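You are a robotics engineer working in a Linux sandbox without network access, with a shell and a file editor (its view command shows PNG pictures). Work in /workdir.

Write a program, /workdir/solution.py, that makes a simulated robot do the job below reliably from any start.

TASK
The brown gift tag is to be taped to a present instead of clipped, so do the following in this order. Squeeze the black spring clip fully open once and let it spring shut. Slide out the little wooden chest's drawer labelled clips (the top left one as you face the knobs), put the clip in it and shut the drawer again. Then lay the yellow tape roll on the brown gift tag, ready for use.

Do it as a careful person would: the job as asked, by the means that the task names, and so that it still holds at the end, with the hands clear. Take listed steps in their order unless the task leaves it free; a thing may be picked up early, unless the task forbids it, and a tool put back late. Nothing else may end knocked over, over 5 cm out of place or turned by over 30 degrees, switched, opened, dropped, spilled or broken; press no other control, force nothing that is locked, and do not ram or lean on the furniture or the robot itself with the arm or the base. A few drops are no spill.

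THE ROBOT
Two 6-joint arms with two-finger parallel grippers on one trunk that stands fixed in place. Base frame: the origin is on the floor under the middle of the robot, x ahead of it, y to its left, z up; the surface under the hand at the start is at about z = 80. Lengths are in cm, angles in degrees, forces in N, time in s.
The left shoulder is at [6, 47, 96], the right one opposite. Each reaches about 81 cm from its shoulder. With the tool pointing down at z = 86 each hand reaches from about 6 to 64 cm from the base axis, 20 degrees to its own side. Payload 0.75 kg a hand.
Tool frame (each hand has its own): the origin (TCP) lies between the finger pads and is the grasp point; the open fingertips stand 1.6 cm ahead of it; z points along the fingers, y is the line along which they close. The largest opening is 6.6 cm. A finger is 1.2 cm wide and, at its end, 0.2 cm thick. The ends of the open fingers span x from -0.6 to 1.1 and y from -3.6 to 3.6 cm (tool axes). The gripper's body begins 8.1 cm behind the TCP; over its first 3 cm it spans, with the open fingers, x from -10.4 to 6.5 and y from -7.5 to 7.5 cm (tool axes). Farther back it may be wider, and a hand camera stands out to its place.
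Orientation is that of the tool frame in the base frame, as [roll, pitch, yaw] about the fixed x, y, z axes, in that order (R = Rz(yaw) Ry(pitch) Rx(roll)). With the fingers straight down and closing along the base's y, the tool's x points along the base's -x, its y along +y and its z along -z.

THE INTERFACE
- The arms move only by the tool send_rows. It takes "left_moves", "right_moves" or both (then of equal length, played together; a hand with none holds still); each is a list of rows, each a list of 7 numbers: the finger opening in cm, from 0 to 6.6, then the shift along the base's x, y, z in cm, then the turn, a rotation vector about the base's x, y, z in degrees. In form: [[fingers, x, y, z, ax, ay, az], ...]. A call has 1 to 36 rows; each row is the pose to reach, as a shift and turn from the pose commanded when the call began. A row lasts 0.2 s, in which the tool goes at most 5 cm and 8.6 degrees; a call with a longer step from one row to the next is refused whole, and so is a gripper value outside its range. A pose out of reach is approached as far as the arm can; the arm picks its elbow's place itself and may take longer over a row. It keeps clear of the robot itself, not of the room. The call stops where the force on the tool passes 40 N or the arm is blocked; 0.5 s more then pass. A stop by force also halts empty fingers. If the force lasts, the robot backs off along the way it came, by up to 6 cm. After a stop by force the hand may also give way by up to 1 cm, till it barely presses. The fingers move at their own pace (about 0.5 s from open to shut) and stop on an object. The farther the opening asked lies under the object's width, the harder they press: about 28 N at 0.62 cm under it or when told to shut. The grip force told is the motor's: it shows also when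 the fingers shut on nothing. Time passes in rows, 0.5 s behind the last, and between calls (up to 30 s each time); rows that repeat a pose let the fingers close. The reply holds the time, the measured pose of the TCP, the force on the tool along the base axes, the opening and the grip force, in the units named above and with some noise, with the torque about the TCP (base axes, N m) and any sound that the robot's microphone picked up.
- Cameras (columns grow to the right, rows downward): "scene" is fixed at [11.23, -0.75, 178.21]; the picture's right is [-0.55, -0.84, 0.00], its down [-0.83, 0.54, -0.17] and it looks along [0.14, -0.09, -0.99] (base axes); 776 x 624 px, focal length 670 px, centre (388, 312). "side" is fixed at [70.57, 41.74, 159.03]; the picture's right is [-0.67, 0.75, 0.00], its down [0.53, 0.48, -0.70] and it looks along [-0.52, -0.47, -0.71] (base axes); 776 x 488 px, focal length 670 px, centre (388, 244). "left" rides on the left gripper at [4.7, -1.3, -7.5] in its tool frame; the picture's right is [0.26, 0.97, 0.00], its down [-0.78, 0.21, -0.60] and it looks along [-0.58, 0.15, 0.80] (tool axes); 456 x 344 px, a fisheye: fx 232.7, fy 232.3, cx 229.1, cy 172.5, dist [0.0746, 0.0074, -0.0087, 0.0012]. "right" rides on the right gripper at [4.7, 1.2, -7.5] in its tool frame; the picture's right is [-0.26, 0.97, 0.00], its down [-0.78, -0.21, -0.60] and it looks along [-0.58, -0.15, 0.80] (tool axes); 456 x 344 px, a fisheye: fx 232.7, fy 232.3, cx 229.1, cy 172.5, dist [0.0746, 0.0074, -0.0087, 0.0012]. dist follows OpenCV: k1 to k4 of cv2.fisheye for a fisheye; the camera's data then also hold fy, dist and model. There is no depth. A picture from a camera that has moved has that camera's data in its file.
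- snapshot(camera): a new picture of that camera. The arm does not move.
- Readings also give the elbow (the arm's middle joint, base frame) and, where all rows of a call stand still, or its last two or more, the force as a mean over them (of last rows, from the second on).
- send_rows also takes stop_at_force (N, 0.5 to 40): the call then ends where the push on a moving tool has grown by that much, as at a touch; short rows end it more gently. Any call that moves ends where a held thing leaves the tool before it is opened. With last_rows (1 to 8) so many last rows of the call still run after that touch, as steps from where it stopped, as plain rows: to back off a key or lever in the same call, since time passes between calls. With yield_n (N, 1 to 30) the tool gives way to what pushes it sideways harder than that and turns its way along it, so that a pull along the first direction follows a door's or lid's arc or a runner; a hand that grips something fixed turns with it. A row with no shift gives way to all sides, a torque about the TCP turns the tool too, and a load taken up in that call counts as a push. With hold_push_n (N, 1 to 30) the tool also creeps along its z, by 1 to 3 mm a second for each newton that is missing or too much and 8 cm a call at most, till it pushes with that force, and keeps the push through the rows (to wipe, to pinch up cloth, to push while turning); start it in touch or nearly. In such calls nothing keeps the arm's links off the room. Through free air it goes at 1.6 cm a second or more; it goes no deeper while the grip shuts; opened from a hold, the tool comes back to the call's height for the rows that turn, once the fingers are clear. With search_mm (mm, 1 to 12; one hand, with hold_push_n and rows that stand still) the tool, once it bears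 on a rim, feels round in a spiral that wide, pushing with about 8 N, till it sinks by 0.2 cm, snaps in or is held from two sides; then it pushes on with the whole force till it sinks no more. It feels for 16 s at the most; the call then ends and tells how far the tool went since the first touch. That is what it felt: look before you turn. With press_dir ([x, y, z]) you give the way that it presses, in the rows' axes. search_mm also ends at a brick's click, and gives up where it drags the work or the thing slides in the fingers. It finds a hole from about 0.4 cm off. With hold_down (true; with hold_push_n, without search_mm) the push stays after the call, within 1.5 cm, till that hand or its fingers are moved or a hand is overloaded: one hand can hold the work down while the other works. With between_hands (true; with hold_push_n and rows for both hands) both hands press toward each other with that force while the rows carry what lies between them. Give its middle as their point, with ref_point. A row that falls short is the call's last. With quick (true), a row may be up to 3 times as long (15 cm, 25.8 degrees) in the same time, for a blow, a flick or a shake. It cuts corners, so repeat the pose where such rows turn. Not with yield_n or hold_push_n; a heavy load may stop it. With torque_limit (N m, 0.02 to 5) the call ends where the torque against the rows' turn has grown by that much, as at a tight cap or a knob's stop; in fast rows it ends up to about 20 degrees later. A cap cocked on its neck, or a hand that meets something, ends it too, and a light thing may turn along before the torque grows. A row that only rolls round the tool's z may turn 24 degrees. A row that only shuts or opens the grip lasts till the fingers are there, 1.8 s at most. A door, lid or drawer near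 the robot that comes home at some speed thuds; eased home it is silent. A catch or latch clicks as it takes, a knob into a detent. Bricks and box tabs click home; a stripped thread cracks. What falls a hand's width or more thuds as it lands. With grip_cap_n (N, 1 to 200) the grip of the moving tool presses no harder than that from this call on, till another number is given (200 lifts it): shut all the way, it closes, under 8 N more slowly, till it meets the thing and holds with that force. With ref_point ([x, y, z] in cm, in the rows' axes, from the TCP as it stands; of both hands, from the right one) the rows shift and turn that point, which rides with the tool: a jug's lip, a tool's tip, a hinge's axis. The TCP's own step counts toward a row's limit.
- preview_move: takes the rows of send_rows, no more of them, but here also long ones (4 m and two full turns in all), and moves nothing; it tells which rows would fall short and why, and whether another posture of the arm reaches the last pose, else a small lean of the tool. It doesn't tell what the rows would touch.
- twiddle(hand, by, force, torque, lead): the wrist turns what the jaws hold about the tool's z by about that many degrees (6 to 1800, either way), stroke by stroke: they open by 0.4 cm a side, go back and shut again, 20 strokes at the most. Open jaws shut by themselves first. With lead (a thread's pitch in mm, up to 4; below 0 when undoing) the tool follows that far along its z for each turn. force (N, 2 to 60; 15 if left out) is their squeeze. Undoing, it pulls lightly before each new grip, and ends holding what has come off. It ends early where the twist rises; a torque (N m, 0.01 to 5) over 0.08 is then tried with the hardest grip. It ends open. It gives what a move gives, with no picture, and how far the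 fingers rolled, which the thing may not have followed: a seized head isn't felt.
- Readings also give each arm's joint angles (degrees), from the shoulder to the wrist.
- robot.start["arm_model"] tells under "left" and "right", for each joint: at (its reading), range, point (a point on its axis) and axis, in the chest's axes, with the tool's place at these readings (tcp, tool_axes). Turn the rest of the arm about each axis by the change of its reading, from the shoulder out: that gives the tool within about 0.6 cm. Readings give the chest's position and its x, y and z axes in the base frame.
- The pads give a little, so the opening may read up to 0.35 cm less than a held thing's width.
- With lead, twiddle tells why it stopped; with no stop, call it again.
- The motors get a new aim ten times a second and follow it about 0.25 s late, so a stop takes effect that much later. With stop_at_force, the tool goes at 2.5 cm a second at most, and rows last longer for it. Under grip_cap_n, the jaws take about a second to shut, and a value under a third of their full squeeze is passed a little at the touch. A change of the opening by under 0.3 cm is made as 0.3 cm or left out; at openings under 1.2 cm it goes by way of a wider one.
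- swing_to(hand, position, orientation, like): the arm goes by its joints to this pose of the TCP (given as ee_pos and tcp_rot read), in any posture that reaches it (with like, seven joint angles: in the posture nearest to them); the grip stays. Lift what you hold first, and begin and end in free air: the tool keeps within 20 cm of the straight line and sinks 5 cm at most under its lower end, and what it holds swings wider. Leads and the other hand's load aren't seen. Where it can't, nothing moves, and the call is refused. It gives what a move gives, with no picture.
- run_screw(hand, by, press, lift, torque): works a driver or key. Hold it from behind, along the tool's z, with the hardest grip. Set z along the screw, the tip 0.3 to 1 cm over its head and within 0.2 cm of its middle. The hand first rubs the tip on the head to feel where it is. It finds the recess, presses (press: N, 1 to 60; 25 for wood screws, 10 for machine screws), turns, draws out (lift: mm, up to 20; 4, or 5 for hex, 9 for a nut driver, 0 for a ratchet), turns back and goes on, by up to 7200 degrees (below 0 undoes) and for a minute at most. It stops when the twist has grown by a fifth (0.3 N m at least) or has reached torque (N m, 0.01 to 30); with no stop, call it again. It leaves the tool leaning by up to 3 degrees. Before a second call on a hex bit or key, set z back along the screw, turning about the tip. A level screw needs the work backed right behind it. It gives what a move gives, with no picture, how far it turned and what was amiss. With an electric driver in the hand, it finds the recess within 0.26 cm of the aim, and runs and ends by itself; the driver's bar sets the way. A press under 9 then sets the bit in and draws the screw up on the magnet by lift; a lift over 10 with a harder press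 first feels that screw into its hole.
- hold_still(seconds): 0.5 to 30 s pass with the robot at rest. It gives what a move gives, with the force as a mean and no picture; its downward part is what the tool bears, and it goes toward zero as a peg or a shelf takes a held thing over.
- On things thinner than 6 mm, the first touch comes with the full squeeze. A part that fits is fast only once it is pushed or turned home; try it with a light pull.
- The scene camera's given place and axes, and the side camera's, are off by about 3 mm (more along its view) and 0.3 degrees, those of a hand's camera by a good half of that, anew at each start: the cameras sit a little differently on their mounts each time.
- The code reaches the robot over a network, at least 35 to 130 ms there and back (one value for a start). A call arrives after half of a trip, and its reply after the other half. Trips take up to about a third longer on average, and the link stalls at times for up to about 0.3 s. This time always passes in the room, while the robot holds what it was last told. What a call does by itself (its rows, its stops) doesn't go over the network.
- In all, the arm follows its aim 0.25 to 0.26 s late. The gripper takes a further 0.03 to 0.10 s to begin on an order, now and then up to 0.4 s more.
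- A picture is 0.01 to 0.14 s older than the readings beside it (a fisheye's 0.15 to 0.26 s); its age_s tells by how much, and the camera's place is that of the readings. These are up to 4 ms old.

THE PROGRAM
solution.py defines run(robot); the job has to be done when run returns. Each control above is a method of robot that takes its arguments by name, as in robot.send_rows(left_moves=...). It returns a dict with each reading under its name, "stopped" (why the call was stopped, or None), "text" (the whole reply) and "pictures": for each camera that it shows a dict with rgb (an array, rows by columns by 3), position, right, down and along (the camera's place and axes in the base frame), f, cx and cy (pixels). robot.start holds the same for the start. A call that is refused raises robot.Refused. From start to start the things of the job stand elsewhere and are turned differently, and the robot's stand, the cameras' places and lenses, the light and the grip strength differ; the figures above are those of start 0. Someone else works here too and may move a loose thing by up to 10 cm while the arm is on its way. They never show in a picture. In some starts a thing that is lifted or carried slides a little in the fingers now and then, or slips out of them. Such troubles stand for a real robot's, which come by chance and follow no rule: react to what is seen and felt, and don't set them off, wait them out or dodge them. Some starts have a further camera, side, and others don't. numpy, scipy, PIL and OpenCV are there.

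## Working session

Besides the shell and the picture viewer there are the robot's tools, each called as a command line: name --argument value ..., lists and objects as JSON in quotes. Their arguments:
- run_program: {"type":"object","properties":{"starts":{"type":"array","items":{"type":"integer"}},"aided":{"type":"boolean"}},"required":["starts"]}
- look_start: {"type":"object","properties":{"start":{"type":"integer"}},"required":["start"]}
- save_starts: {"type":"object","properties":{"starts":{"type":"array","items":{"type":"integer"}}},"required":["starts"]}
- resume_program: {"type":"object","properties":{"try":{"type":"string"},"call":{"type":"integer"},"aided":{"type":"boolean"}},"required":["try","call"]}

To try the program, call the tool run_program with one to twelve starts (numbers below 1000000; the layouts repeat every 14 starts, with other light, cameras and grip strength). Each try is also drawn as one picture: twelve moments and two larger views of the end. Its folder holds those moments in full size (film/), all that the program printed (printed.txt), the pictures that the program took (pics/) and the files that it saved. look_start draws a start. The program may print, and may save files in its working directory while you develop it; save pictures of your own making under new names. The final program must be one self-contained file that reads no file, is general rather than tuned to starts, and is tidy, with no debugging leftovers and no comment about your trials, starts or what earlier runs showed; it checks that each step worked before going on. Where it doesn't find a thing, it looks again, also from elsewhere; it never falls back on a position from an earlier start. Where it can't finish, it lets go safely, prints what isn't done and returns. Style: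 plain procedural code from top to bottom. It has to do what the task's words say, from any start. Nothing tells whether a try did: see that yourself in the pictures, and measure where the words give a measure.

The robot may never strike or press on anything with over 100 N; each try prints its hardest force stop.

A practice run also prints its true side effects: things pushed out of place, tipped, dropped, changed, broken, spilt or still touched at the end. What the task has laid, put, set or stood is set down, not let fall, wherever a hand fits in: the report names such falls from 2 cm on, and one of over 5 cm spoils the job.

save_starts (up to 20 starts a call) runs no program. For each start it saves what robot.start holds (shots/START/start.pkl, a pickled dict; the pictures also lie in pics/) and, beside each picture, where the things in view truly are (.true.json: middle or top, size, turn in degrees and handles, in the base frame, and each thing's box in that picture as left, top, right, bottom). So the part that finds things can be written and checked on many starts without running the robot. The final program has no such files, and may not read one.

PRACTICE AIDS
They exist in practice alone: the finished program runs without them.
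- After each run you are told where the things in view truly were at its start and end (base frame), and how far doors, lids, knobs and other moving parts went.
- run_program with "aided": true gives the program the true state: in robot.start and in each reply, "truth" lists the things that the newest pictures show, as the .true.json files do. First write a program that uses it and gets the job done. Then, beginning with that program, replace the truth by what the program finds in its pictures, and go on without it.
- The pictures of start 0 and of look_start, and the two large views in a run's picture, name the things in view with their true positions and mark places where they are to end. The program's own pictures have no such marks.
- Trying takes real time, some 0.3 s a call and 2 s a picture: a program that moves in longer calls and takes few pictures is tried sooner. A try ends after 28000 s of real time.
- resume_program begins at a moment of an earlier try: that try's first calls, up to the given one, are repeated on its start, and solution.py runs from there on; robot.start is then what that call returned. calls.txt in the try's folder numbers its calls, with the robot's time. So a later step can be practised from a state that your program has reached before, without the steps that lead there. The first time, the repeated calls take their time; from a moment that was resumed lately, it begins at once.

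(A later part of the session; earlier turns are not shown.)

```bash
cd /workdir && cat src/00_head.py src/10_geom.py src/20_move.py src/25_plan.py
```

```text
"""Squeeze the spring clip, put it away in the clips drawer, and lay the tape roll on the gift tag.

Lengths are in cm, angles in degrees, forces in N. A pose is a 4 x 4 matrix in the base frame.
Things are found by fitting their outlines to pictures. The left hand holds the clip while the
right one pinches it; the left hand then works the drawer and lays the tape.
"""
import itertools

import cv2
import numpy as np
from numpy.linalg import inv, norm
from scipy.ndimage import map_coordinates
from scipy.optimize import least_squares
from scipy.spatial.transform import Rotation

TABLE = 80.0
WIDE = 6.6
GRIP_FORCE = 14
EASY_REACH = 64
ROW_LIMITS = (4.8, 8.4)
TRIES = 6

# Half the play that friction leaves in each joint, what each cm of reach adds to it, and how far
# each joint's reading may be off.
JOINT_PLAY = np.array([0.1, 0.45, 0.3, 0.1, 0.1, 0.1])
PLAY_BY_REACH = np.array([0, 0.01, 0, 0, 0, 0])
JOINT_DOUBT = np.array([0.8, 0.8, 1.2, 1.8, 1.8, 3.0])

# The corners of a finger in the tool frame, with y counted from the gripping face.
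FINGER = np.array([[0.83, 0, 1.67], [-0.13, 0, 1.68], [-2.45, 0.62, -4.9], [1.87, 0.55, -3.38],
                   [1.87, 2.36, -3.38], [0.83, 0.29, 1.67], [3.0, 0.7, -5.4], [3.0, 2.8, -5.4],
                   [-2.45, 0.9, -8.1], [3.0, 0.9, -8.1], [-2.45, 4.2, -8.1], [3.0, 4.2, -8.1],
                   [-2.45, 2.8, -4.9], [3.0, 4.2, -5.8]])
FINGER_FACES = [[0, 1, 2, 3], [0, 5, 4, 3]]
FINGER_SOLIDS = FINGER_FACES + [[2, 3, 4, 6, 7, 12], [2, 6, 7, 8, 9, 10, 11, 12, 13]]
# The rest of a hand, as the low and high corners of boxes: camera, rail, housing and bracket.
HAND_BOXES = [[[3.6, -2.6, -10], [6.5, 2.6, -6.5]], [[-3, -7.5, -11], [3, 7.5, -8.1]],
              [[-4, -4, -20], [4, 4, -11]], [[-10.4, -2.3, -13], [-6, 2.3, -8.4]]]

# The clip: x runs from its mouth to its levers, y along its hinge, z up from its flat plate.
CLIP_WIDTH, CLIP_THICKNESS = 3.2, 1.3
CLIP_PLATE = [[-2.2, 0], [2.4, 0], [2.4, 0.09], [-2.2, 0.09]]
CLIP_JAW = [[-2.2, 0.09], [-0.28, 1.12], [2.4, 1.8], [2.4, 1.89], [-0.3, 1.21], [-2.2, 0.17]]
CLIP_HINGE, CLIP_BARREL = np.array([0, 0, 0.65]), 0.55
# The range of the finger opening when the levers between the fingers are at their stop.
PINCHED = (0.35, 0.92)

TAPE_RADIUS, TAPE_CORE, TAPE_HEIGHT = 2.4, 1.7, 1.5
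TAG_RIM = [[-4, -2.3], [2.95, -2.3], [4, -1.22], [4, 1.22], [2.95, 2.3], [-4, 2.3]]

# The chest: the origin is the head of its top left knob with the drawer shut; x points into
# the chest, y to the left and z up.
KNOB_HEIGHT = 11.2
DRAWER_PLACES = np.array([[0, -10.8 * column, -7.9 * row] for row in range(2) for column in range(3)])
LABEL = np.array([[1.45, -2.52, 2.08], [1.45, 2.52, 2.08], [1.45, 2.52, 3.54], [1.45, -2.52, 3.54]])
CHEST_BOXES = np.array([[[1.9, -27.3, -11.2], [17, 5.7, 5.3]], [[-0.8, -22.4, -0.8], [2, -10, 0.8]],
                        [[-0.8, -22.4, -8.7], [2, 0.8, -7.1]]])
DRAWER_BOXES = np.array([[[-0.8, -0.8, -0.8], [1.5, 0.8, 0.8]], [[1.45, -4.95, -2.45], [2, 4.95, 4.55]],
                         [[2, -4.95, -2.45], [2.9, 4.95, 2.45]], [[2, 4.45, -2.45], [15, 4.95, 2.45]],
                         [[2, -4.95, -2.45], [15, -4.45, 2.45]]])
# What is not bare table in a picture: the drawer's inside, and the table beside the chest.
DRAWER_INSIDE = [[2, -4.95, -2.45], [15, 4.95, 2.45]]
BESIDE_CHEST = [[-3.5, 5.7, -11.2], [20, 45, -11.2]]
DRAWER_FLOOR, DRAWER_OUT = -2.1, 10.0
# How much the fingers open to let go inside the drawer.
DRAWER_SLACK = 0.6


class Setback(Exception):
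    """A step did not go as it should."""


def expect(condition, trouble):
    if not condition:
        raise Setback(trouble)


# ---------------------------------------------------------------- frames

def rot(degrees):
    """Rotation matrix of a rotation vector."""
    return cv2.Rodrigues(np.radians(np.asarray(degrees, float)))[0]


def frame(position=(0, 0, 0), axes=np.eye(3)):
    pose = np.eye(4)
    pose[:3, :3], pose[:3, 3] = axes, position
    return pose


def apply(pose, points):
    return np.asarray(points, float) @ pose[:3, :3].T + pose[:3, 3]


def gap(start, end):
    """Shift and turn from one pose to another, in base axes."""
    turn = Rotation.from_matrix(end[:3, :3] @ start[:3, :3].T)
    return np.r_[end[:3, 3] - start[:3, 3], turn.as_rotvec(degrees=True)]


def moved(pose, shift, turn=(0, 0, 0)):
    """A pose shifted, and turned about its own origin, in base axes."""
    return frame(pose[:3, 3] + shift, rot(turn) @ pose[:3, :3])


def turned(poses, step):
    """The poses turned all round the upright axis, in steps."""
    return [frame(axes=rot([0, 0, yaw])) @ pose for yaw in range(0, 360, step) for pose in poses]


def heading(vector):
    return np.degrees(np.arctan2(vector[1], vector[0]))


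def leaning(yaw, tilt, bank=0):
    """Tool axes with the fingers down, swung by tilt toward the heading yaw and by bank to its right."""
    return rot([0, 0, yaw]) @ rot([-bank, 0, 0]) @ rot([0, -tilt, 0]) @ np.diag([-1.0, 1.0, -1.0])


def grid(*axes):
    return np.array(list(itertools.product(*axes)), float)


def steps(reach, step):
    """Even steps from -reach to reach."""
    return step * np.arange(-round(reach / step), round(reach / step) + 1)


# ---------------------------------------------------------------- shapes

def circle(radius, count, height=0.0):
    angles = np.arange(count) * 2 * np.pi / count
    return np.c_[radius * np.cos(angles), radius * np.sin(angles), np.full(count, height)]


def corners(box):
    return grid(*np.transpose(box))


def strip(first, second):
    """The four-cornered faces between two closed rims."""
    return list(np.stack([first, np.roll(first, -1, 0), np.roll(second, -1, 0), second], 1))


def rim(face, spacing):
    """Points all round a polygon, and the way the rim runs at each."""
    points, ways = [], []
    for a, b in zip(face, np.roll(face, -1, 0)):
        count = max(1, round(norm(b - a) / spacing))
        points.append(a + np.outer((np.arange(count) + 0.5) / count, b - a))
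        ways.append(np.tile((b - a) / norm(b - a), (count, 1)))
    return np.vstack(points), np.vstack(ways)


def shape(faces):
    """A body given by its faces, made ready for drawing its outline."""
    points, ways = (np.vstack(part) for part in zip(*(rim(face, 0.25) for face in faces)))
    single = np.unique(points.round(3), axis=0, return_index=True)[1]
    borders = [np.linspace(face, np.roll(face, -1, 0), 5, False, axis=1).reshape(-1, 3) for face in faces]
    return {"points": points[single], "ways": ways[single], "borders": np.vstack(borders),
            "ends": np.cumsum([len(border) for border in borders])[:-1]}


def bands(face, inward, outward):
    """Pairs of points just inside and just outside a flat convex polygon."""
    points, ways = rim(face, 0.8)
    normals = np.cross(ways, np.cross(face[1] - face[0], face[2] - face[1]))
    normals /= norm(normals, axis=1, keepdims=True)
    return np.stack([points - inward * normals, points + outward * normals])


def fingers(parts, opening):
    """These parts of a finger, for both fingers at an opening."""
    return [(FINGER[part] + [0, opening / 2, 0]) * [1, side, 1] for side in (1, -1) for part in parts]


def hand_points(opening):
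    """Points on the edges of a hand, in its tool frame."""
    edges = [pair for solid in fingers(FINGER_SOLIDS, opening) for pair in itertools.combinations(solid, 2)]
    edges += [(a, b) for box in HAND_BOXES for a, b in itertools.combinations(corners(box), 2)
              if (a != b).sum() == 1]
    points = np.vstack([np.linspace(a, b, int(norm(b - a) / 0.4) + 2) for a, b in edges])
    return points[np.unique(np.round(points / 0.3), axis=0, return_index=True)[1]]


def clip_faces():
    faces = []
    for profile in (CLIP_PLATE, CLIP_JAW, circle(CLIP_BARREL, 10)[:, :2] + CLIP_HINGE[::2]):
        ends = [np.insert(np.array(profile, float), 1, side * CLIP_WIDTH / 2, 1) for side in (1, -1)]
        faces += ends + strip(*ends)
    return faces


def tape_faces():
    """The yellow of the roll as it is seen from its -x side."""
    top = circle(TAPE_RADIUS, 32, TAPE_HEIGHT)
    return strip(top, circle(TAPE_CORE, 32, TAPE_HEIGHT)) + strip(top, circle(TAPE_RADIUS, 32))[7:25]


CLIP_ON_BACK = frame([-0.2, 0, 1.25], rot([180, 0, 0]) @ rot([0, 14.1, 0]))
CLIP_ON_SIDES = [frame([0, 0.7 * side, 1.6], rot([90 * side, 0, 0])) for side in (1, -1)]
CLIP_UPRIGHT = frame([-0.9, 0, 2.4], rot([0, 90, 0]))

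# The pinching hand in the clip's frame: along the hinge, a little from the levers' end.
PINCH = frame([2.65, -1.0, 0.8], rot([0, -7, 0]) @ rot([0, 0, 15]) @ [[-1, 0, 0], [0, 0, 1], [0, 1, 0]])

# Each thing is low in its blend of red, green and blue, by at least its contrast. Its bands,
# tried at its yaws, tell roughly where it is; its rests are the ways in which it can lie there,
# weighted by how likely they are. It counts as seen where the fit of its shape passes its score.
CLIP = {"name": "clip", "blend": (1, 0, 0), "contrast": 0.1, "score": 0.75, "shape": shape(clip_faces()),
        "bands": bands(np.array([[-2.3, -1.6, 0.8], [2.3, -1.6, 0.8], [2.3, 1.6, 0.8], [-2.3, 1.6, 0.8]]), 0.7, 0.9),
        "yaws": range(0, 180, 20), "box": [[-2.2, -1.6, 0], [2.4, 1.6, 1.9]],
        "rests": [(turned([frame(), CLIP_ON_BACK, *CLIP_ON_SIDES], 180), 1), (turned([CLIP_UPRIGHT], 60), 0.9)]}
TAPE = {"name": "tape", "blend": (0, -1, 1), "contrast": 0.04, "score": 0.55, "shape": shape(tape_faces()),
        "bands": np.stack([np.vstack([circle(radius, 16, TAPE_HEIGHT) for radius in radii])
                           for radii in ((2.05, 2.05), (3.6, 1.2))]),
        "yaws": [0], "box": [[-2.2, -2.2, 0], [2.2, 2.2, TAPE_HEIGHT]], "rests": [([frame()], 1)]}
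TAG = {"name": "tag", "blend": (0.3, 0, 1), "contrast": 0.03, "score": 0.9,
       "shape": shape([np.insert(TAG_RIM, 2, 0, 1)]), "bands": bands(np.insert(TAG_RIM, 2, 0, 1), 0.6, 0.6),
       "yaws": range(0, 180, 15), "rests": [(turned([frame()], 180), 1)]}
LABELS = {"blend": (1, 0, -1), "contrast": 0.04, "shape": shape([LABEL + place for place in DRAWER_PLACES]),
          "bands": np.hstack([bands(LABEL + place, 0.6, 0.6)[:, ::2] for place in DRAWER_PLACES])}
OWN_LABEL, OTHER_LABELS = shape([LABEL]), shape([LABEL + place for place in DRAWER_PLACES[1:]])
TAPE_SOLID = np.vstack([circle(TAPE_RADIUS + 0.1, 12, height) for height in (0, TAPE_HEIGHT)])


# ---------------------------------------------------------------- arms

def kinematics(hand, joints):
    """The tool's pose at these joint angles, and its shift and turn for a degree of each joint."""
    link, pivots, axes = np.eye(4), [], []
    for pivot, axis, angle in zip(hand["pivots"], hand["axes"], joints - hand["zero"]):
        pivots.append(apply(link, pivot))
        axes.append(link[:3, :3] @ axis)
        turn = rot(axis * angle)
        link = link @ frame(pivot - turn @ pivot, turn)
    pose = link @ hand["home"]
    return pose, np.vstack([np.radians(np.cross(axes, pose[:3, 3] - pivots)).T, np.transpose(axes)])


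def solve(hand, pose, joints):
    """Joint angles for a pose, near the given ones, and whether they reach it."""
    weights = np.repeat([1, 0.3], 3)
    for _ in range(25):
        now, slope = kinematics(hand, joints)
        miss, slope = gap(now, pose) * weights, slope * weights[:, None]
        if abs(miss).max() < 0.005:
            return joints, True
        step = np.linalg.solve(slope.T @ slope + 1e-4 * np.eye(6), slope.T @ miss)
        joints = joints + step * min(1, 25 / abs(step).max())
    return joints, False


def posture(hand, pose):
    """The joint angles that give the tool this pose; None if it is out of easy reach."""
    joints = np.array([hand["zero"][0], 15, 90, 0, 70, 0.0])
    now, slope = kinematics(hand, joints)
    shoulder = hand["pivots"][0]
    joints[0] += slope[5, 0] * (heading(pose[:3, 3] - shoulder) - heading(now[:3, 3] - shoulder))
    now, slope = kinematics(hand, joints)
    joints[5] = gap(now, pose)[3:] @ slope[3:, 5]
    joints, reached = solve(hand, pose, joints)
    joints = (joints + 180) % 360 - 180
    low, high = hand["range"].T
    easy = (joints > low + 6).all() and (joints < high - 6).all() and joints[2] > 18 and joints[4] > 8
    return joints if reached and easy else None


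def reaches(hand, poses, spare=1.0):
    """Whether the arm has these poses in reach, with some cm to spare both outward and inward."""
    for pose in poses:
        outward = (pose[:3, 3] - hand["pivots"][0]) * [1, 1, 0]
        if any(posture(hand, moved(pose, way * outward / norm(outward))) is None for way in (spare, -spare)):
            return False
    return True


def read(hand, reply):
    """Take over a reply's readings of this hand."""
    name = hand["name"]
    axes = Rotation.from_euler("xyz", reply[name + "_tcp_rot"], degrees=True).as_matrix()
    hand["read"] = frame(reply[name + "_ee_pos"], axes)
    hand["joints"] = solve(hand, hand["read"], np.delete(reply[name + "_joint angles"], 2))[0]
    hand["pose"] = kinematics(hand, hand["joints"] + hand["bias"])[0]
    hand["opening"] = reply[name + "_opening"]


def new_hand(robot, name):
    model = robot.start["arm_model"][name]
    trunk = frame(robot.start["chest position"], np.transpose(robot.start["chest axes"]))
    hand = {"robot": robot, "name": name, "side": 1 if name == "left" else -1,
            "grip": WIDE, "load": None, "bias": np.zeros(6), "lead": np.zeros(6),
            "zero": np.delete(model["at"], 2), "range": np.delete(model["range"], 2, 0),
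            "pivots": apply(trunk, np.delete(model["point"], 2, 0)),
            "axes": np.delete(model["axis"], 2, 0) @ trunk[:3, :3].T,
            "home": trunk @ frame(model["tcp"], np.transpose(model["tool_axes"]))}
    read(hand, robot.start)
    hand["command"] = hand["read"]
    hand["mount"] = inv(hand["read"]) @ camera_pose(robot.start["pictures"][name])
    return hand


def send(hand, shifts, **options):
    """Play rows of shifts and turns; tells whether they ran to their end."""
    rows = [[hand["grip"], *map(float, shift)] for shift in shifts]
    reply = hand["robot"].send_rows(**{hand["name"] + "_moves": rows}, **options)
    read(hand, reply)
    hand["command"] = moved(hand["command"], *np.split(shifts[-1], 2))
    if reply["stopped"]:
        hand.update(command=hand["read"], lead=np.zeros(6))
    if hand["load"] and ("left the tool" in str(reply["stopped"]) or hand["opening"] < hand["load"]["width"] / 2):
        name, hand["load"] = hand["load"]["name"], None
        raise Setback(f"the {name} slipped out of the {hand['name']} hand")
    return not reply["stopped"]


def set_grip(hand, opening, force=200):
    hand["grip"] = opening
    send(hand, np.zeros((3, 6)), grip_cap_n=force)


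def path(hand, start, end, pace):
    """Poses on the straight line between two poses, turning as the joints would; None if out of reach."""
    first = hand["joints"] + hand["bias"] if start is hand["pose"] else posture(hand, start)
    last = posture(hand, end)
    if first is None or last is None:
        return None
    turn = max(norm(kinematics(hand, at)[1][3:] @ (last - first)) for at in np.linspace(first, last, 5))
    count = int(max(norm(end[:3, 3] - start[:3, 3]), turn / 2) / pace) + 1
    return [frame(start[:3, 3] + share * (end - start)[:3, 3],
                  kinematics(hand, first + share * (last - first))[0][:3, :3])
            for share in np.arange(1, count + 1) / count]


def move(hand, target, pace=2.7):
    """Go straight to a pose at pace cm a row, leading each joint by what its friction holds back."""
    for _ in range(6):
        poses = path(hand, hand["pose"], target, pace)
        expect(poses, f"a place is out of the {hand['name']} hand's reach")
        joints, lead, rows = hand["joints"], hand["lead"], []
        sag = solve(hand, hand["command"], joints)[0] - joints - lead
        for pose in poses[:26]:
            aim = solve(hand, pose, joints + hand["bias"])[0] - hand["bias"]
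            play = JOINT_PLAY + PLAY_BY_REACH * norm((pose[:3, 3] - hand["pivots"][0])[:2])
            lead = np.where(abs(aim - joints) > 0.08, play * np.sign(aim - joints), lead)
            row, last = gap(hand["command"], kinematics(hand, aim + sag + lead)[0]), (rows or [0])[-1]
            too_long = (norm(np.split(row - last, 2), axis=1) > ROW_LIMITS).any()
            rows += [(last + row) / 2, row] if too_long else [row]
            joints = aim
        hand["lead"] = lead
        ended = send(hand, rows + rows[-1:] * 2)
        if not ended or len(poses) <= 26:
            return ended
    return False


def off_target(hand, target):
    """How far the hand is from a pose; what counts most is the way along which the fingers close."""
    return norm(gap(frame(), inv(target) @ hand["pose"]) * [0.7, 1, 0.4, 0.1, 0.1, 0.1])


def go(hand, target, within=0.15, pace=2.7, tries=4):
    """Go to a pose and correct until the readings agree with it."""
    for _ in range(tries):
        if off_target(hand, target) < within:
            return
        expect(move(hand, target, pace) and off_target(hand, target) < 5, f"the {hand['name']} arm was held back")


def backed(pose, distance):
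    """A tool pose drawn back along its fingers."""
    return pose @ frame([0, 0, -distance])


def withdraw(hand):
    """Draw the fingers straight back, as far as the arm's reach allows, and then open them wide."""
    for back in range(7, 0, -1):
        if reaches(hand, [backed(hand["pose"], back)], 0):
            go(hand, backed(hand["pose"], back), 0, 1.2, tries=1)
            break
    set_grip(hand, WIDE)


# ---------------------------------------------------------------- keeping clear

def drawer_pose(world):
    return world["chest"] @ frame([-world["out"], 0, 0])


def chest_boxes(world):
    return np.vstack([CHEST_BOXES, DRAWER_BOXES - [world["out"], 0, 0]])


def clearance(world, points, other=None):
    """How far a set of points, or each of several sets, stays from the chest and from another thing."""
    bodies = [(world["chest"], chest_boxes(world))] if "chest" in world else []
    if other and other["name"] in world:
        bodies.append((world[other["name"]], [other["box"]]))
    least = np.full(points.shape[:-2], np.inf)
    for pose, boxes in bodies:
        local = apply(inv(pose), points)
        for low, high in boxes:
            beyond = np.maximum(low - local, local - high)
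            distance = norm(np.maximum(beyond, 0), axis=-1) + np.minimum(beyond.max(-1), 0)
            least = np.minimum(least, distance.min(-1))
    return least


def laden_points(hand, opening):
    """Points on a hand and on what it holds, in its tool frame."""
    load = [apply(hand["load"]["pose"], hand["load"]["points"])] if hand["load"] else []
    return np.vstack([hand_points(opening)] + load)


def raised(hand, pose, height):
    """A pose brought up to a height, and as far in toward the shoulder as the arm's reach then asks."""
    inward = (hand["pivots"][0] - pose[:3, 3]) * [1, 1, 0]
    poses = (moved(pose, share * inward + [0, 0, height - pose[2, 3]]) for share in np.arange(0, 0.3, 0.03))
    return next((higher for higher in poses if reaches(hand, [higher])), pose)


def travel(hand, world, target, within=0.3):
    """Go to a pose by the lowest way that keeps clear of the table and the chest."""
    points = laden_points(hand, max(hand["grip"], hand["opening"]))

    def room(poses):
        placed = np.array([apply(pose, points) for pose in poses])
        return min(clearance(world, placed).min(), placed[..., 2].min() - TABLE)

    needed = min(2.0, room([hand["pose"], target]) - 0.3)
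    for back, height in grid((0, 7), TABLE + np.r_[0, 6:32:4]):
        stops = [hand["pose"], backed(hand["pose"], back)] if back else [hand["pose"]]
        stops += [raised(hand, pose, height) for pose in (stops[-1], target) if pose[2, 3] < height] + [target]
        legs = [path(hand, start, end, 1.5) for start, end in zip(stops, stops[1:])]
        if all(legs) and room(sum(legs, [])) > needed:
            for stop in stops[1:-1]:
                go(hand, stop, 1.5)
            return go(hand, target, within)
    raise Setback(f"the {hand['name']} hand has no clear way")


def park(hand, world):
    """Take a hand out of the way and out of the scene camera's view."""
    travel(hand, world, frame([28, 42 * hand["side"], TABLE + 28], leaning(0, 0)), 3)


def choose(hand, world, poses, costs, other=None):
    """The cheapest of these poses that the hand can come to along its fingers, or None."""
    points = laden_points(hand, hand["opening"] + 1.5 if hand["load"] else WIDE)
    rooms = np.array([clearance(world, np.array([apply(backed(pose, back), points) for back in (0, 4, 9)]),
                                other).min() for pose in poses])
    for best in np.argsort(np.array(costs) - 20 * np.minimum(rooms, 2)):
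        if rooms[best] > 0.4 and reaches(hand, [poses[best], backed(poses[best], 9)], 3):
            return poses[best]
    return None


def grasp(axes, point, height):
    """The tool pose with the ends of the pads over a point and the fingertips at a height."""
    position = point - axes @ [0.35, 0, 1.2]
    position[2] = height - (FINGER[:2] @ axes[2]).min()
    return frame(position, axes)
```

```bash
cd /workdir && cat src/30_see.py src/40_find.py
```

```text
# ---------------------------------------------------------------- pictures

def camera_pose(picture):
    return frame(picture["position"], np.transpose([picture["right"], picture["down"], picture["along"]]))


def snapshot(robot, camera):
    view = dict(robot.snapshot(camera=camera)["pictures"][camera])
    view["pose"] = camera_pose(view)
    view["hidden"] = np.zeros(view["rgb"].shape[:2], bool)
    return view


def project(view, points):
    """Pixels of points given in the base frame."""
    x, y, z = np.moveaxis(apply(inv(view["pose"]), points), -1, 0)
    if view.get("model") == "fisheye":
        radius = np.hypot(x, y) + 1e-9
        angle = np.minimum(np.arctan2(radius, z), 1.6)
        scale = angle * np.polyval(np.r_[view["dist"][::-1], 1], angle ** 2) / radius
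    else:
        scale = 1 / np.maximum(z, 1e-3)
    return np.stack([view["f"] * scale * x + view["cx"],
                     view.get("fy", view["f"]) * scale * y + view["cy"]], -1)


def hide(view, solids, pose, margin=3):
    """The view with the pixels masked that these convex solids cover."""
    mask = np.zeros(view["hidden"].shape, np.uint8)
    for solid in solids:
        edges = [np.linspace(a, b, 5) for a, b in itertools.combinations(solid, 2)]
        pixels = project(view, apply(pose, np.vstack(edges)))
        cv2.fillConvexPoly(mask, cv2.convexHull(np.int32(np.clip(pixels, -2000, 2000).round())), 1)
    disc = cv2.getStructuringElement(cv2.MORPH_ELLIPSE, (2 * margin + 1, 2 * margin + 1))
    return dict(view, hidden=view["hidden"] | (cv2.dilate(mask, disc) > 0))


def look(hand):
    """A new picture of this hand's camera, with its own fingers masked."""
    view = snapshot(hand["robot"], hand["name"])
    view["pose"] = hand["pose"] @ hand["mount"]
    return hide(view, fingers(FINGER_SOLIDS, hand["opening"]), hand["pose"])


def channel(view, thing):
    """The thing's blend of colours in units of its contrast; not a number where it is masked."""
    smooth = cv2.GaussianBlur(view["rgb"].astype(np.float32), (0, 0), 0.6)
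    image = smooth @ np.float32(thing["blend"]) / np.percentile(smooth[::4, ::4, 0], 85)
    return np.where(view["hidden"], np.nan, image / thing["contrast"])


def sample(image, pixels, order=1):
    return map_coordinates(image, [pixels[..., 1], pixels[..., 0]], order=order, cval=np.nan)


def outline(view, body, pose):
    """Points of a shape that lie on its silhouette, with their outward normals in the picture."""
    pixels = project(view, apply(pose, body["points"]))
    normals = (project(view, apply(pose, body["points"] + 0.01 * body["ways"])) - pixels)[:, ::-1] * [1, -1]
    normals /= norm(normals, axis=1, keepdims=True) + 1e-9
    borders = project(view, apply(pose, body["borders"]))
    corner = borders.min(0) - 3
    zoom = min(6.0, 700 / (borders.max(0) - corner).max())
    mask = np.zeros(((borders.max(0) - corner + 3) * zoom + 1).astype(int)[::-1], np.float32)
    for border in np.split(np.int32((borders - corner) * zoom * 16), body["ends"]):
        cv2.fillPoly(mask, [border], 1.0, shift=4)
    ahead, behind = (sample(mask, (pixels - corner) * zoom + way * normals) > 0.5 for way in (2.5, -2.5))
    keep = ahead != behind
    return body["points"][keep], np.where(ahead[:, None], -normals, normals)[keep]


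def find_edges(image, pixels, normals, reach):
    """Where the image rises most along each normal, and how far that edge is trusted (0 to 1)."""
    offsets = steps(reach + 1, 0.25)
    profile = sample(image, pixels[:, None] + offsets[:, None] * normals[:, None])
    rise, offsets = np.nan_to_num(profile[:, 8:] - profile[:, :-8]), offsets[4:-4]
    best = np.argmax(rise * (1 - 0.5 * (offsets / reach) ** 2), 1)
    height = rise[np.arange(len(best)), best]
    near = np.maximum(rise - 0.6 * height[:, None], 0) * (abs(offsets - offsets[best, None]) <= 2)
    found = (near @ offsets) / (near.sum(1) + 1e-9)
    return pixels + found[:, None] * normals, np.clip(height - 0.5, 0, 1)


def align(view, image, body, start, doubt, reach, axes=np.eye(3)):
    """Fit a shape to the edges within reach of its outline, beginning at the pose start.

    doubt tells how far start may be off, along and about the given axes.
    Returns a score from 0 to 1, the share of the outline that lies on an edge, and the pose.
    """
    ways, step = np.kron(np.eye(2), axes) * doubt, np.zeros(6)
    scale = view["f"] / norm(start[:3, 3] - view["pose"][:3, 3])

    def place(trial):
        return moved(start, *np.split(ways @ trial, 2))

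    for width in np.maximum(2, reach * scale * np.array([1, 0.6, 0.3, 0.1, 0])):
        points, normals = outline(view, body, place(step))
        pixels = project(view, apply(place(step), points))
        seen = np.isfinite(sample(image, pixels + 2 * normals) + sample(image, pixels - 2 * normals))
        if seen.sum() < 10:
            return 0.0, start
        points, normals = points[seen], normals[seen]
        edges, trust = find_edges(image, pixels[seen], normals, width)
        tried = step + 0.01 * np.vstack([np.zeros(6), np.eye(6)])
        misses = np.array([((project(view, apply(place(t), points)) - edges) * normals).sum(1) for t in tried])
        slope, change = (misses[1:] - misses[0]).T * 100, np.zeros(6)
        for _ in range(5):
            miss = misses[0] + slope @ change
            weighed = slope.T * trust * min(1.0, 50 / len(points)) / ((width / 3) ** 2 + miss ** 2)
            change = -np.linalg.solve(weighed @ slope + np.eye(6), weighed @ misses[0] + step)
        step = step + change
    share = np.mean(trust / (1 + (miss / 1.2) ** 4))
    return share * min(1.0, seen.mean() / 0.5) / (1 + (step @ step / 80) ** 2), place(step)


def best_fit(view, image, body, starts, doubt, reach, axes=np.eye(3)):
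    return max((align(view, image, body, start, doubt, reach, axes) for start in starts),
               key=lambda fit: fit[0], default=(0.0, None))


def scan(view, image, thing, poses, shifts, count):
    """The shifted poses, at most count, at which the thing's bands show the most contrast."""
    scores = []
    for pose in poses:
        inner, outer = sample(image, project(view, apply(pose, thing["bands"])[:, None] + shifts[:, None]), 0)
        rises = np.tanh((outer - inner) / 4)
        scores.append(np.nansum(rises, 1) / np.maximum(np.isfinite(rises).sum(1), 0.6 * rises.shape[1]))
    turns, scores, found = np.argmax(scores, 0), np.max(scores, 0), []
    least = max(0.15, 0.6 * scores.max())
    while len(found) < count and scores.max() > least:
        best = np.argmax(scores)
        found.append(moved(poses[turns[best]], shifts[best]))
        scores[norm(shifts - shifts[best], axis=1) < 2] = 0
    return found


# ---------------------------------------------------------------- finding things

def locate_camera(hand):
    """Find where the camera sits on the hand from the outline of its open fingers."""
    view = dict(snapshot(hand["robot"], hand["name"]), pose=hand["mount"])
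    tips = shape(fingers(FINGER_FACES, hand["opening"]))
    front = tips["points"][:, 2] > -1.6
    tips.update(points=tips["points"][front], ways=tips["ways"][front])
    score, tool = align(view, channel(view, CLIP), tips, frame(), [0.25] * 3 + [0.15] * 3, 0.5)
    if score > 0.6:
        hand["mount"] = inv(tool) @ hand["mount"]
    return score > 0.6


def find(view, thing, near, reach):
    """Score and pose of a thing that lies level with the point near, within reach (x, y) of it."""
    image = channel(view, thing)
    shifts = grid(steps(reach[0], 0.5), steps(reach[1], 0.5), [0])
    places = scan(view, image, thing, [frame(near, rot([0, 0, yaw])) for yaw in thing["yaws"]], shifts, 4)
    if thing is TAPE:
        places = [facing(view, place) for place in places]
    fits = [(0.0, None)]
    for rests, weight in thing["rests"]:
        starts = [place @ rest for place in places for rest in rests]
        score, pose = best_fit(view, image, thing["shape"], starts, [1, 1, 0.4, 1.5, 1.5, 15], 0.8)
        fits.append((weight * score, pose))
    return max(fits, key=lambda fit: fit[0])


def facing(view, tape):
    """The tape's pose, turned about its axis to show its -x side to the camera."""
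    return tape @ frame(axes=rot([0, 0, heading(-apply(inv(tape), view["pose"][:3, 3]))]))


def find_chest(view):
    """Score and pose of the chest, sought by its six labels all over the far side of the table."""
    image = channel(view, LABELS)
    poses = [frame([54, 5, TABLE + KNOB_HEIGHT], rot([0, 0, yaw]) @ rot([roll, 0, 0]))
             for yaw in steps(12, 12) for roll in steps(7, 3.5)]
    starts = scan(view, image, LABELS, poses, grid(steps(12, 1), steps(18, 1), steps(2, 1)), 6)
    return best_fit(view, image, LABELS["shape"], starts, [3, 3, 3, 6, 6, 10], 1.0)


def calibrate(world):
    """Find the chest's place and the error of each joint's reading from the sightings of the chest."""
    middle = frame(LABEL.mean(0) + DRAWER_PLACES.mean(0))

    def unpack(values):
        chest = frame([values[0], values[1], TABLE + KNOB_HEIGHT], rot([0, 0, values[2]]))
        return chest, {"left": values[3:9] * JOINT_DOUBT, "right": values[9:] * JOINT_DOUBT}

    def misses(values):
        chest, biases = unpack(values)
        found = [gap(kinematics(hand, joints + biases[hand["name"]])[0] @ seen @ middle, chest @ middle)
                 for hand, joints, seen in world["sightings"]]
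        return np.r_[np.ravel(found / np.repeat([0.2, 0.5], 3)), values[3:]]

    world["chest"], biases = unpack(least_squares(misses, np.zeros(15)).x)
    for hand, _, _ in world["sightings"]:
        hand["bias"] = biases[hand["name"]]
        hand["pose"] = kinematics(hand, hand["joints"] + hand["bias"])[0]


def survey(hand, world):
    """Look at the chest from different postures, to find it and to learn this arm's errors."""
    side = hand["side"]
    for y, yaw in ((4, -15), (14, -25), (-4, 5)):
        travel(hand, world, frame([29, y * side, TABLE + 23], leaning(yaw * side, 58)), 2)
        if locate_camera(hand):
            view = look(hand)
            score, chest = find_chest(view)
            if score > 0.8 and np.isfinite(sample(channel(view, LABELS), project(
                    view, apply(chest, LABELS["shape"]["points"])))).mean() > 0.85:
                break
    else:
        raise Setback(f"the {hand['name']} hand does not see the chest")
    world["sightings"].append((hand, hand["joints"], inv(hand["pose"]) @ chest))
    calibrate(world)
    for place, yaw, tilt in (([-13, -2, 6], 0, 45), ([-14, 3, 6], -35, 32), ([-15, -5, 4], -20, 40)):
        place = np.multiply(place, [1, side, 1]) + (DRAWER_PLACES[2] if side < 0 else 0)
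        travel(hand, world, drawer_pose(world) @ frame(place, leaning(yaw * side, tilt)), 2)
        view = look(hand)
        starts = [moved(world["chest"], shift) for shift in grid([0], [-1, 1], [-1, 0, 1])]
        score, chest = best_fit(view, channel(view, LABELS), LABELS["shape"], starts, [2, 2, 2, 4, 4, 4], 0.8)
        if score > 0.8:
            world["sightings"].append((hand, hand["joints"], inv(hand["pose"]) @ chest))
            calibrate(world)


def spot(view, world, thing, near, reach):
    """Note where a thing lies before the chest, if this view shows it within reach of a point."""
    view = hide(view, map(corners, [*chest_boxes(world), BESIDE_CHEST]), world["chest"])
    view = hide(view, [corners(DRAWER_INSIDE)], drawer_pose(world))
    if thing["name"] == "tag":
        view = hide(view, [TAPE_SOLID], world["tape"], 2)
    score, pose = find(view, thing, [near[0], near[1], TABLE], reach)
    seen = score > thing["score"] and apply(inv(world["chest"]) @ pose, thing["shape"]["points"])[:, 0].max() < 2
    if seen:
        world[thing["name"]] = pose
    return seen


def follow(view, world, thing):
    """Note where a thing lies now. Glints may hide a part of it, so less will do where it has not moved."""
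    before = world[thing["name"]]
    if spot(view, world, thing, before[:3, 3], [12, 12]):
        return True
    starts = [moved(before, shift) for shift in grid(steps(1.5, 0.5), steps(1.5, 0.5), [0])]
    score, pose = best_fit(view, channel(view, thing), thing["shape"], starts, [0.4, 0.4, 0.2, 1, 1, 3], 0.5)
    seen = score > 0.42
    if seen:
        world[thing["name"]] = pose
    return seen


def fixed_views(world):
    """New pictures of the fixed cameras, one after the other, with the hands out of the way."""
    for hand in world["hands"]:
        park(hand, world)
    robot = world["hands"][0]["robot"]
    for camera in ("scene", "side"):
        if camera in robot.start["pictures"]:
            yield snapshot(robot, camera)


def hand_views(world):
    """New pictures of the table from the hands' cameras, one after the other."""
    for x, y, tilt in ((25, 22, 5), (24, 6, 15), (34, 20, 20)):
        for hand in world["hands"]:
            travel(hand, world, frame([x, y * hand["side"], TABLE + 19], leaning(-25 * hand["side"], tilt)), 2)
            view = look(hand)
            park(hand, world)
            yield view


def all_views(world):
    yield from fixed_views(world)
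    yield from hand_views(world)


def search(world, *things, views=all_views):
    """Look for things all over the table before the chest; tells whether all were found."""
    middle = apply(world["chest"], [-14, 0, 0])
    for view in views(world):
        things = [thing for thing in things if not spot(view, world, thing, middle, [14, 35])]
        if not things:
            return True
    return False


def seek(world, *things):
    expect(search(world, *things), f"the {' or the '.join(thing['name'] for thing in things)} is not to be seen")


def see_drawer(hand, world):
    """Look at the labels, and note where the chest stands and how far its clips drawer is out."""
    view = look(hand)
    around = hide(view, map(corners, DRAWER_BOXES[1:]), drawer_pose(world))
    score, chest = align(around, channel(around, LABELS), OTHER_LABELS, world["chest"], [0.6] * 3 + [1] * 3, 0.7)
    slack = 0.03 if score > 0.6 else 0.4
    chest = chest if score > 0.6 else world["chest"]
    starts = [chest @ frame([-out, 0, 0]) for out in np.arange(0, 11, 0.7)]
    score, drawer = best_fit(view, channel(view, LABELS), OWN_LABEL, starts,
                             [1, slack + world["out"] / 50, slack + world["out"] / 50, 0.3, 0.3, 0.3], 0.5,
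                             chest[:3, :3])
    expect(score > 0.7, "the clips drawer's label is not to be seen")
    world["out"] = -apply(inv(chest), drawer[:3, 3])[0]
    world["chest"] = frame(apply(drawer, [world["out"], 0, 0]), world["chest"][:3, :3])


def drawer_views(world):
    yield from fixed_views(world)
    left = world["hands"][0]
    travel(left, world, drawer_pose(world) @ frame([7, 0, 8], leaning(-10, 5)), 1)
    yield look(left)


def clip_in_drawer(world):
    """Whether some camera shows the clip on the floor of the open drawer."""
    middle = apply(drawer_pose(world), [8, 0, DRAWER_FLOOR])
    return any(find(view, CLIP, middle, [5, 4])[0] > 0.7 for view in drawer_views(world))


def tape_on_tag(world):
    """Whether the first picture to show both has the tape near the middle of the tag."""
    tag = world["tag"]
    covered_tag = dict(TAG, yaws=[heading(tag[:3, 0])], rests=TAPE["rests"], score=0.72)
    for view in all_views(world):
        if spot(view, world, TAPE, tag[:3, 3], [12, 12]) and spot(view, world, covered_tag, tag[:3, 3], [3, 3]):
            return (abs(apply(inv(world["tag"]), world["tape"][:3, 3])[:2]) < [2, 1.3]).all()
    return False
```

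```bash
cd /workdir && cat src/45_take.py src/50_job.py
```

```text
# ---------------------------------------------------------------- taking and setting down

def on_its_side(clip):
    return abs(clip[2, 1]) > 0.7


def upright(clip):
    return abs(clip[2, 0]) > 0.7


def on_edge(clip):
    return on_its_side(clip) or upright(clip)


def face_up(clip):
    """The pose of a clip that lies on its plate and has its levers where this one has them."""
    return clip @ inv(CLIP_ON_BACK) if clip[2, 2] < 0 else clip


def clip_grasp(hand, world, along=-0.2, yaws=(0, 180), height=0.45):
    """A grasp across the clip from above, this far along it, turned from it by one of the yaws."""
    clip = world["clip"]
    point = apply(clip, CLIP_HINGE + [along, 0, 0.12 * along])
    height = apply(clip, CLIP["shape"]["points"])[:, 2].min() + (1.3 if on_edge(clip) else height)
    way = heading(clip[:3, 2] if upright(clip) else clip[:3, 0])
    options = grid(yaws, range(-10, 41, 10))
    poses = [grasp(leaning(way + yaw, tilt), point, height) for yaw, tilt in options]
    costs = [abs(tilt - 10) + 10 * pose[0, 0] for (_, tilt), pose in zip(options, poses)]
    return choose(hand, world, poses, costs, TAPE)


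def squeeze_grasp(hand, world):
    """A grasp near the mouth of the lying clip, which leaves its levers free."""
    return None if on_edge(world["clip"]) else clip_grasp(hand, world, along=-1.3, yaws=(0,), height=0.3)


def tape_grasp(hand, world):
    tape = world["tape"]
    options = grid(range(-180, 180, 15), range(0, 41, 5))
    poses = [grasp(leaning(yaw, tilt), tape[:3, 3], tape[2, 3] + 0.4) for yaw, tilt in options]
    costs = [abs(tilt - 15) + abs(yaw + 35 * hand["side"]) / 5 for yaw, tilt in options]
    return choose(hand, world, poses, costs, CLIP)


def close_in(hand, world, thing, plan):
    """Bring the open fingers round a thing on the table, looking again as they come nearer."""
    name = thing["name"]
    for _ in range(4):
        goal = plan(hand, world)
        expect(goal is not None, f"the {hand['name']} hand cannot get at the {name}")
        for back in (9, 3):
            travel(hand, world, backed(goal, back))
            before = world[name]
            seen = follow(look(hand), world, thing)
            expect(seen or back > 3, f"the {name} is not where it was")
            shift, turn = np.split(gap(before, world[name]), 2)
            turn = turn if thing is CLIP else np.zeros(3)
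            if norm(shift) > 2 or norm(turn) > 15:
                break
            arm = goal[:3, 3] - before[:3, 3]
            goal = moved(goal, shift + rot(turn * [0, 0, 1]) @ arm - arm, turn * [0, 0, 1])
        else:
            go(hand, backed(goal, 1), pace=1)
            move(hand, goal, 0.5)
            return
    raise Setback(f"the {name} does not lie still")


def lift(hand, world, thing):
    """Grip the thing between the fingers and raise it a little."""
    pose = world[thing["name"]]
    width = 2 * TAPE_RADIUS if thing is TAPE else CLIP_THICKNESS if on_its_side(pose) else CLIP_WIDTH
    set_grip(hand, 0, GRIP_FORCE)
    expect(abs(hand["opening"] - width) < 0.5, f"the {hand['name']} hand missed the {thing['name']}")
    hand["load"] = {"name": thing["name"], "width": width, "points": thing["shape"]["points"][::8],
                    "pose": inv(hand["pose"]) @ pose, "taken": hand["pose"]}
    move(hand, backed(hand["pose"], 4), 1)


def setting_pose(hand, world, points, slant=(0, 0, 0)):
    """The pose that sets the held thing on the first of the points in reach; the clip with its levers ahead."""
    load = hand["load"]
    for point in points:
        poses, costs = [], []
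        for pose in turned([frame(axes=load["taken"][:3, :3] @ rot(slant))], 10):
            thing = pose @ load["pose"]
            poses.append(moved(pose, point - [*thing[:2, 3], apply(thing, load["points"])[:, 2].min()]))
            turn = heading(thing[:3, 0]) if load["name"] == "clip" else heading(pose[:3, 1]) - 90 + 20 * hand["side"]
            costs.append(abs(turn) / 5)
        goal = choose(hand, world, poses, costs)
        if goal is not None:
            return goal
    raise Setback(f"the {hand['name']} hand cannot set the {load['name']} down there")


def lower(hand, world, goal, slack=1.5):
    """Bring the held thing down to its place along the fingers, open them by slack, and draw back."""
    travel(hand, world, backed(goal, 3), 0.2)
    go(hand, backed(goal, 1), pace=1, tries=2)
    move(hand, goal, 0.4)
    go(hand, goal, 0.25, 0.4, tries=1)
    load, hand["load"] = hand["load"], None
    world[load["name"]] = hand["pose"] @ load["pose"]
    set_grip(hand, min(WIDE, hand["opening"] + slack))
    withdraw(hand)


def free_places(world, other):
    """Points on the table between the hands; first those that are clear of another thing."""
    places = [np.array([world["chest"][0, 3] - 19, y, TABLE]) for y in (6, 10, 2, 14, -2, -6)]
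    return sorted(places, key=lambda place: -min(8, norm(place - world[other["name"]][:3, 3] - [0, 2, 0])))


def relay(world, thing, plan, other):
    """Move a thing that lies awkwardly to a free place, with whichever hand gets at it.

    A clip that stands on edge is set down aslant, so that it comes to lie.
    """
    left, right = world["hands"]
    hand, idle = (left, right) if plan(right, world) is None else (right, left)
    park(idle, world)
    close_in(hand, world, thing, plan)
    lift(hand, world, thing)
    pose = world[thing["name"]]
    slant = [35 * on_its_side(pose), -35 * upright(pose), 0]
    lower(hand, world, setting_pose(hand, world, free_places(world, other), slant))
    seek(world, thing)


def relay_clip(world):
    """Move the clip to a free place; but first the tape, if that keeps both hands from the clip."""
    if all(clip_grasp(hand, world) is None for hand in world["hands"]):
        relay(world, TAPE, tape_grasp, CLIP)
    relay(world, CLIP, clip_grasp, TAPE)


def free_hands(world):
    """Let go safely: put back what is held, and draw the fingers out of whatever is round them."""
    for hand in world["hands"][::-1]:
        if hand["load"]:
            lower(hand, world, hand["load"]["taken"])
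        elif hand["grip"] < WIDE or hand["pose"][2, 3] < TABLE + 4:
            set_grip(hand, hand["grip"] or min(WIDE, hand["opening"] + 0.7))
            withdraw(hand)


# ---------------------------------------------------------------- the clip

def close_in_on_levers(world):
    """Show the clip in the left hand to the right one, which brings its fingers round the levers by sight."""
    left, right = world["hands"]
    shown = frame(free_places(world, TAPE)[0] + [0, 0, 6], rot([-45, 0, 0]))
    travel(left, world, shown @ inv(face_up(world["clip"])) @ left["load"]["taken"])
    clip = face_up(left["pose"] @ left["load"]["pose"])
    for back, opening in ((8, WIDE), (2.5, 4.5), (0, 4.5)):
        if opening != right["grip"]:
            set_grip(right, opening)
        travel(right, world, backed(clip @ PINCH, back), 0.15 + back / 20)
        view = hide(look(right), fingers(FINGER_SOLIDS, left["opening"]), left["pose"], 8)
        starts = [clip @ frame([x, 0, z], rot([0, turn, 0])) @ rest for rest in (frame(), CLIP_ON_BACK)
                  for x, z, turn in grid([0, -0.7, 0.7], [0, -0.7, 0.7], [0, -15, 15])]
        score, seen = best_fit(view, channel(view, CLIP), CLIP["shape"], starts,
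                               [0.6, 0.4, 0.6, 1.5, 10, 1.5], 0.4, clip[:3, :3])
        expect(score > 0.6, "the right hand does not see the clip")
        clip = face_up(seen)
    go(right, clip @ PINCH, 0.2, 0.5)


def squeeze_clip(world):
    """Squeeze the clip's levers to their stop once, let them spring back, and lay the clip down again."""
    left, right = world["hands"]
    seek(world, CLIP, TAPE)
    if world["squeezed"]:
        return
    if squeeze_grasp(left, world) is None:
        relay_clip(world)
    close_in(left, world, CLIP, squeeze_grasp)
    lift(left, world, CLIP)
    close_in_on_levers(world)
    set_grip(right, 2.6)
    set_grip(right, 0)
    world["squeezed"] = PINCHED[0] < right["opening"] < PINCHED[1]
    set_grip(right, 4.5)
    expect(world["squeezed"], "the clip did not open fully")
    withdraw(right)
    park(right, world)
    free_hands(world)


# ---------------------------------------------------------------- the drawer

def knob_grasp(hand, world):
    """The steepest grasp on the knob that stays in reach all along the drawer's way."""
    for yaw, tilt in ((0, 45), (0, 55), (-10, 55), (-20, 55)):
        pose = drawer_pose(world) @ frame(axes=leaning(yaw, tilt)) @ frame([-0.2, 0, -0.7])
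        if reaches(hand, [moved(pose, world["chest"][:3, 0] * (world["out"] - out)) for out in (0, DRAWER_OUT)]):
            return pose
    raise Setback("the drawer's knob is out of reach")


def slide_drawer(world, out):
    """Take the clips drawer by its knob, ease it to this far out, and look how far out it then is."""
    left = world["hands"][0]
    if world["setbacks"] and world["out"] < 1:
        world["sightings"].clear()
        survey(left, world)
    for back in (9, 3):
        travel(left, world, backed(knob_grasp(left, world), back))
        see_drawer(left, world)
    set_grip(left, 3.8)
    go(left, backed(knob_grasp(left, world), 1), pace=1)
    move(left, knob_grasp(left, world), 0.5)
    set_grip(left, 0, 20)
    expect(0.8 < left["opening"] < 2, "the left hand missed the knob")
    held, way = left["pose"], world["out"] - out
    for short, pace in ((5, 1), (1.5, 0.7), (0, 0.08)):
        if abs(way) > short:
            move(left, moved(held, (way - np.sign(way) * short) * world["chest"][:3, 0]), pace)
    world["out"] = max(0, world["out"] + (held - left["pose"])[:3, 3] @ world["chest"][:3, 0])
    set_grip(left, 3.8)
    withdraw(left)
    see_drawer(left, world)


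def open_drawer(world):
    slide_drawer(world, DRAWER_OUT)
    expect(world["out"] > DRAWER_OUT - 0.8, "the drawer did not come out far enough")


def shut_drawer(world):
    slide_drawer(world, -0.15)
    expect(world["out"] < 0.2, "the drawer is not shut")


def place_in_drawer(hand, world):
    """The pose that sets the held clip on the drawer's floor with the most room round the fingers."""
    middle = apply(drawer_pose(world), [2.4 + world["out"] / 2, 0, DRAWER_FLOOR])
    points = laden_points(hand, hand["opening"] + DRAWER_SLACK)
    taken, found = np.degrees(np.arccos(-hand["load"]["taken"][2, 2])), []
    for yaw, tilt, bank in grid((-30, -15, 0, 15), range(5, 26, 5), range(0, 26, 5)):
        pose = grasp(leaning(yaw, tilt, bank), middle, middle[2])
        pose[2, 3] += middle[2] + 0.15 - apply(pose, points)[:, 2].min()
        low = points[apply(pose, points)[:, 2] < middle[2] + 8.5]
        for axis in (1, 0, 1):
            shifts = np.outer(steps(2.4, 0.2), world["chest"][:3, axis])
            rooms = clearance(world, apply(pose, low) + shifts[:, None])
            pose = moved(pose, shifts[np.argmax(rooms - 0.02 * norm(shifts, axis=1))])
        found.append((rooms.max() - 0.012 * (abs(tilt - taken) + bank), pose))
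    for _, pose in sorted(found, key=lambda option: -option[0]):
        if reaches(hand, [pose, backed(pose, 8)]):
            return pose
    raise Setback("the inside of the drawer is out of reach")


def stow_clip(world):
    """Set the clip into the drawer. Where the open drawer hides or bars it, move it clear first."""
    left = world["hands"][0]
    if world["setbacks"] and not search(world, CLIP, views=fixed_views):
        if world["out"] > 5 and clip_in_drawer(world):
            return
        world.pop("clip", None)
    if "clip" not in world or clip_grasp(left, world) is None or world["setbacks"] == TRIES // 2:
        if world["out"] > 1:
            shut_drawer(world)
        seek(world, CLIP)
        relay_clip(world)
    if world["out"] < DRAWER_OUT - 0.8:
        open_drawer(world)
    close_in(left, world, CLIP, clip_grasp)
    lift(left, world, CLIP)
    goal = place_in_drawer(left, world)
    travel(left, world, backed(goal, 8))
    lower(left, world, goal, DRAWER_SLACK)
    expect(clip_in_drawer(world) or not search(world, CLIP), "the clip did not stay in the drawer")


# ---------------------------------------------------------------- the tape

def lay_tape(world):
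    """Lay the tape on the middle of the tag. Where it hides the tag or lies far off, move it first."""
    left = world["hands"][0]
    world.pop("clip", None)
    seek(world, TAPE)
    if not search(world, TAG):
        relay(world, TAPE, tape_grasp, TAPE)
        seek(world, TAG)
    if norm((world["tape"][:3, 3] - left["pivots"][0])[:2]) > EASY_REACH or tape_grasp(left, world) is None:
        relay(world, TAPE, tape_grasp, TAG)
    close_in(left, world, TAPE, tape_grasp)
    lift(left, world, TAPE)
    for _ in range(3):
        before = world["tag"][:3, 3]
        travel(left, world, moved(setting_pose(left, world, [before]), [0, 0, 6]))
        view = look(left)
        held = facing(view, left["pose"] @ left["load"]["pose"])
        score, seen = align(view, channel(view, TAPE), TAPE["shape"], held, [0.6, 0.3, 0.6, 1, 10, 0.1], 0.8,
                            left["pose"][:3, :3])
        world["tape"] = seen if score > TAPE["score"] else held
        left["load"]["pose"] = inv(left["pose"]) @ world["tape"]
        expect(spot(view, world, TAG, before, [12, 12]), "the tag is not where it was")
        if norm(world["tag"][:3, 3] - before) < 2:
            break
    lower(left, world, setting_pose(left, world, [world["tag"][:3, 3]]))
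    expect(tape_on_tag(world), "the tape does not lie on the tag")


# ---------------------------------------------------------------- the job

def look_round(world):
    left, right = world["hands"]
    for hand, other in ((right, left), (left, right)):
        park(other, world)
        survey(hand, world)


def run(robot):
    world = {"hands": [new_hand(robot, "left"), new_hand(robot, "right")],
             "sightings": [], "out": 0.0, "squeezed": False, "setbacks": 0}
    jobs = [(look_round, "finding the chest"), (squeeze_clip, "squeezing the clip"),
            (open_drawer, "opening the drawer"), (stow_clip, "putting the clip into the drawer"),
            (shut_drawer, "shutting the drawer"), (lay_tape, "laying the tape on the tag")]
    while jobs and world["setbacks"] < TRIES:
        job, name = jobs[0]
        try:
            free_hands(world)
            job(world)
            jobs, world["setbacks"] = jobs[1:], 0
        except (Setback, robot.Refused) as trouble:
            print(f"While {name}: {trouble}.")
            world["setbacks"] += 1
    try:
        free_hands(world)
        for hand in world["hands"]:
            park(hand, world)
    except (Setback, robot.Refused) as trouble:
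        print(f"While clearing the hands: {trouble}.")
    print("Not done: " + ", ".join(name for _, name in jobs) + "." if jobs else "The job is done.")
```

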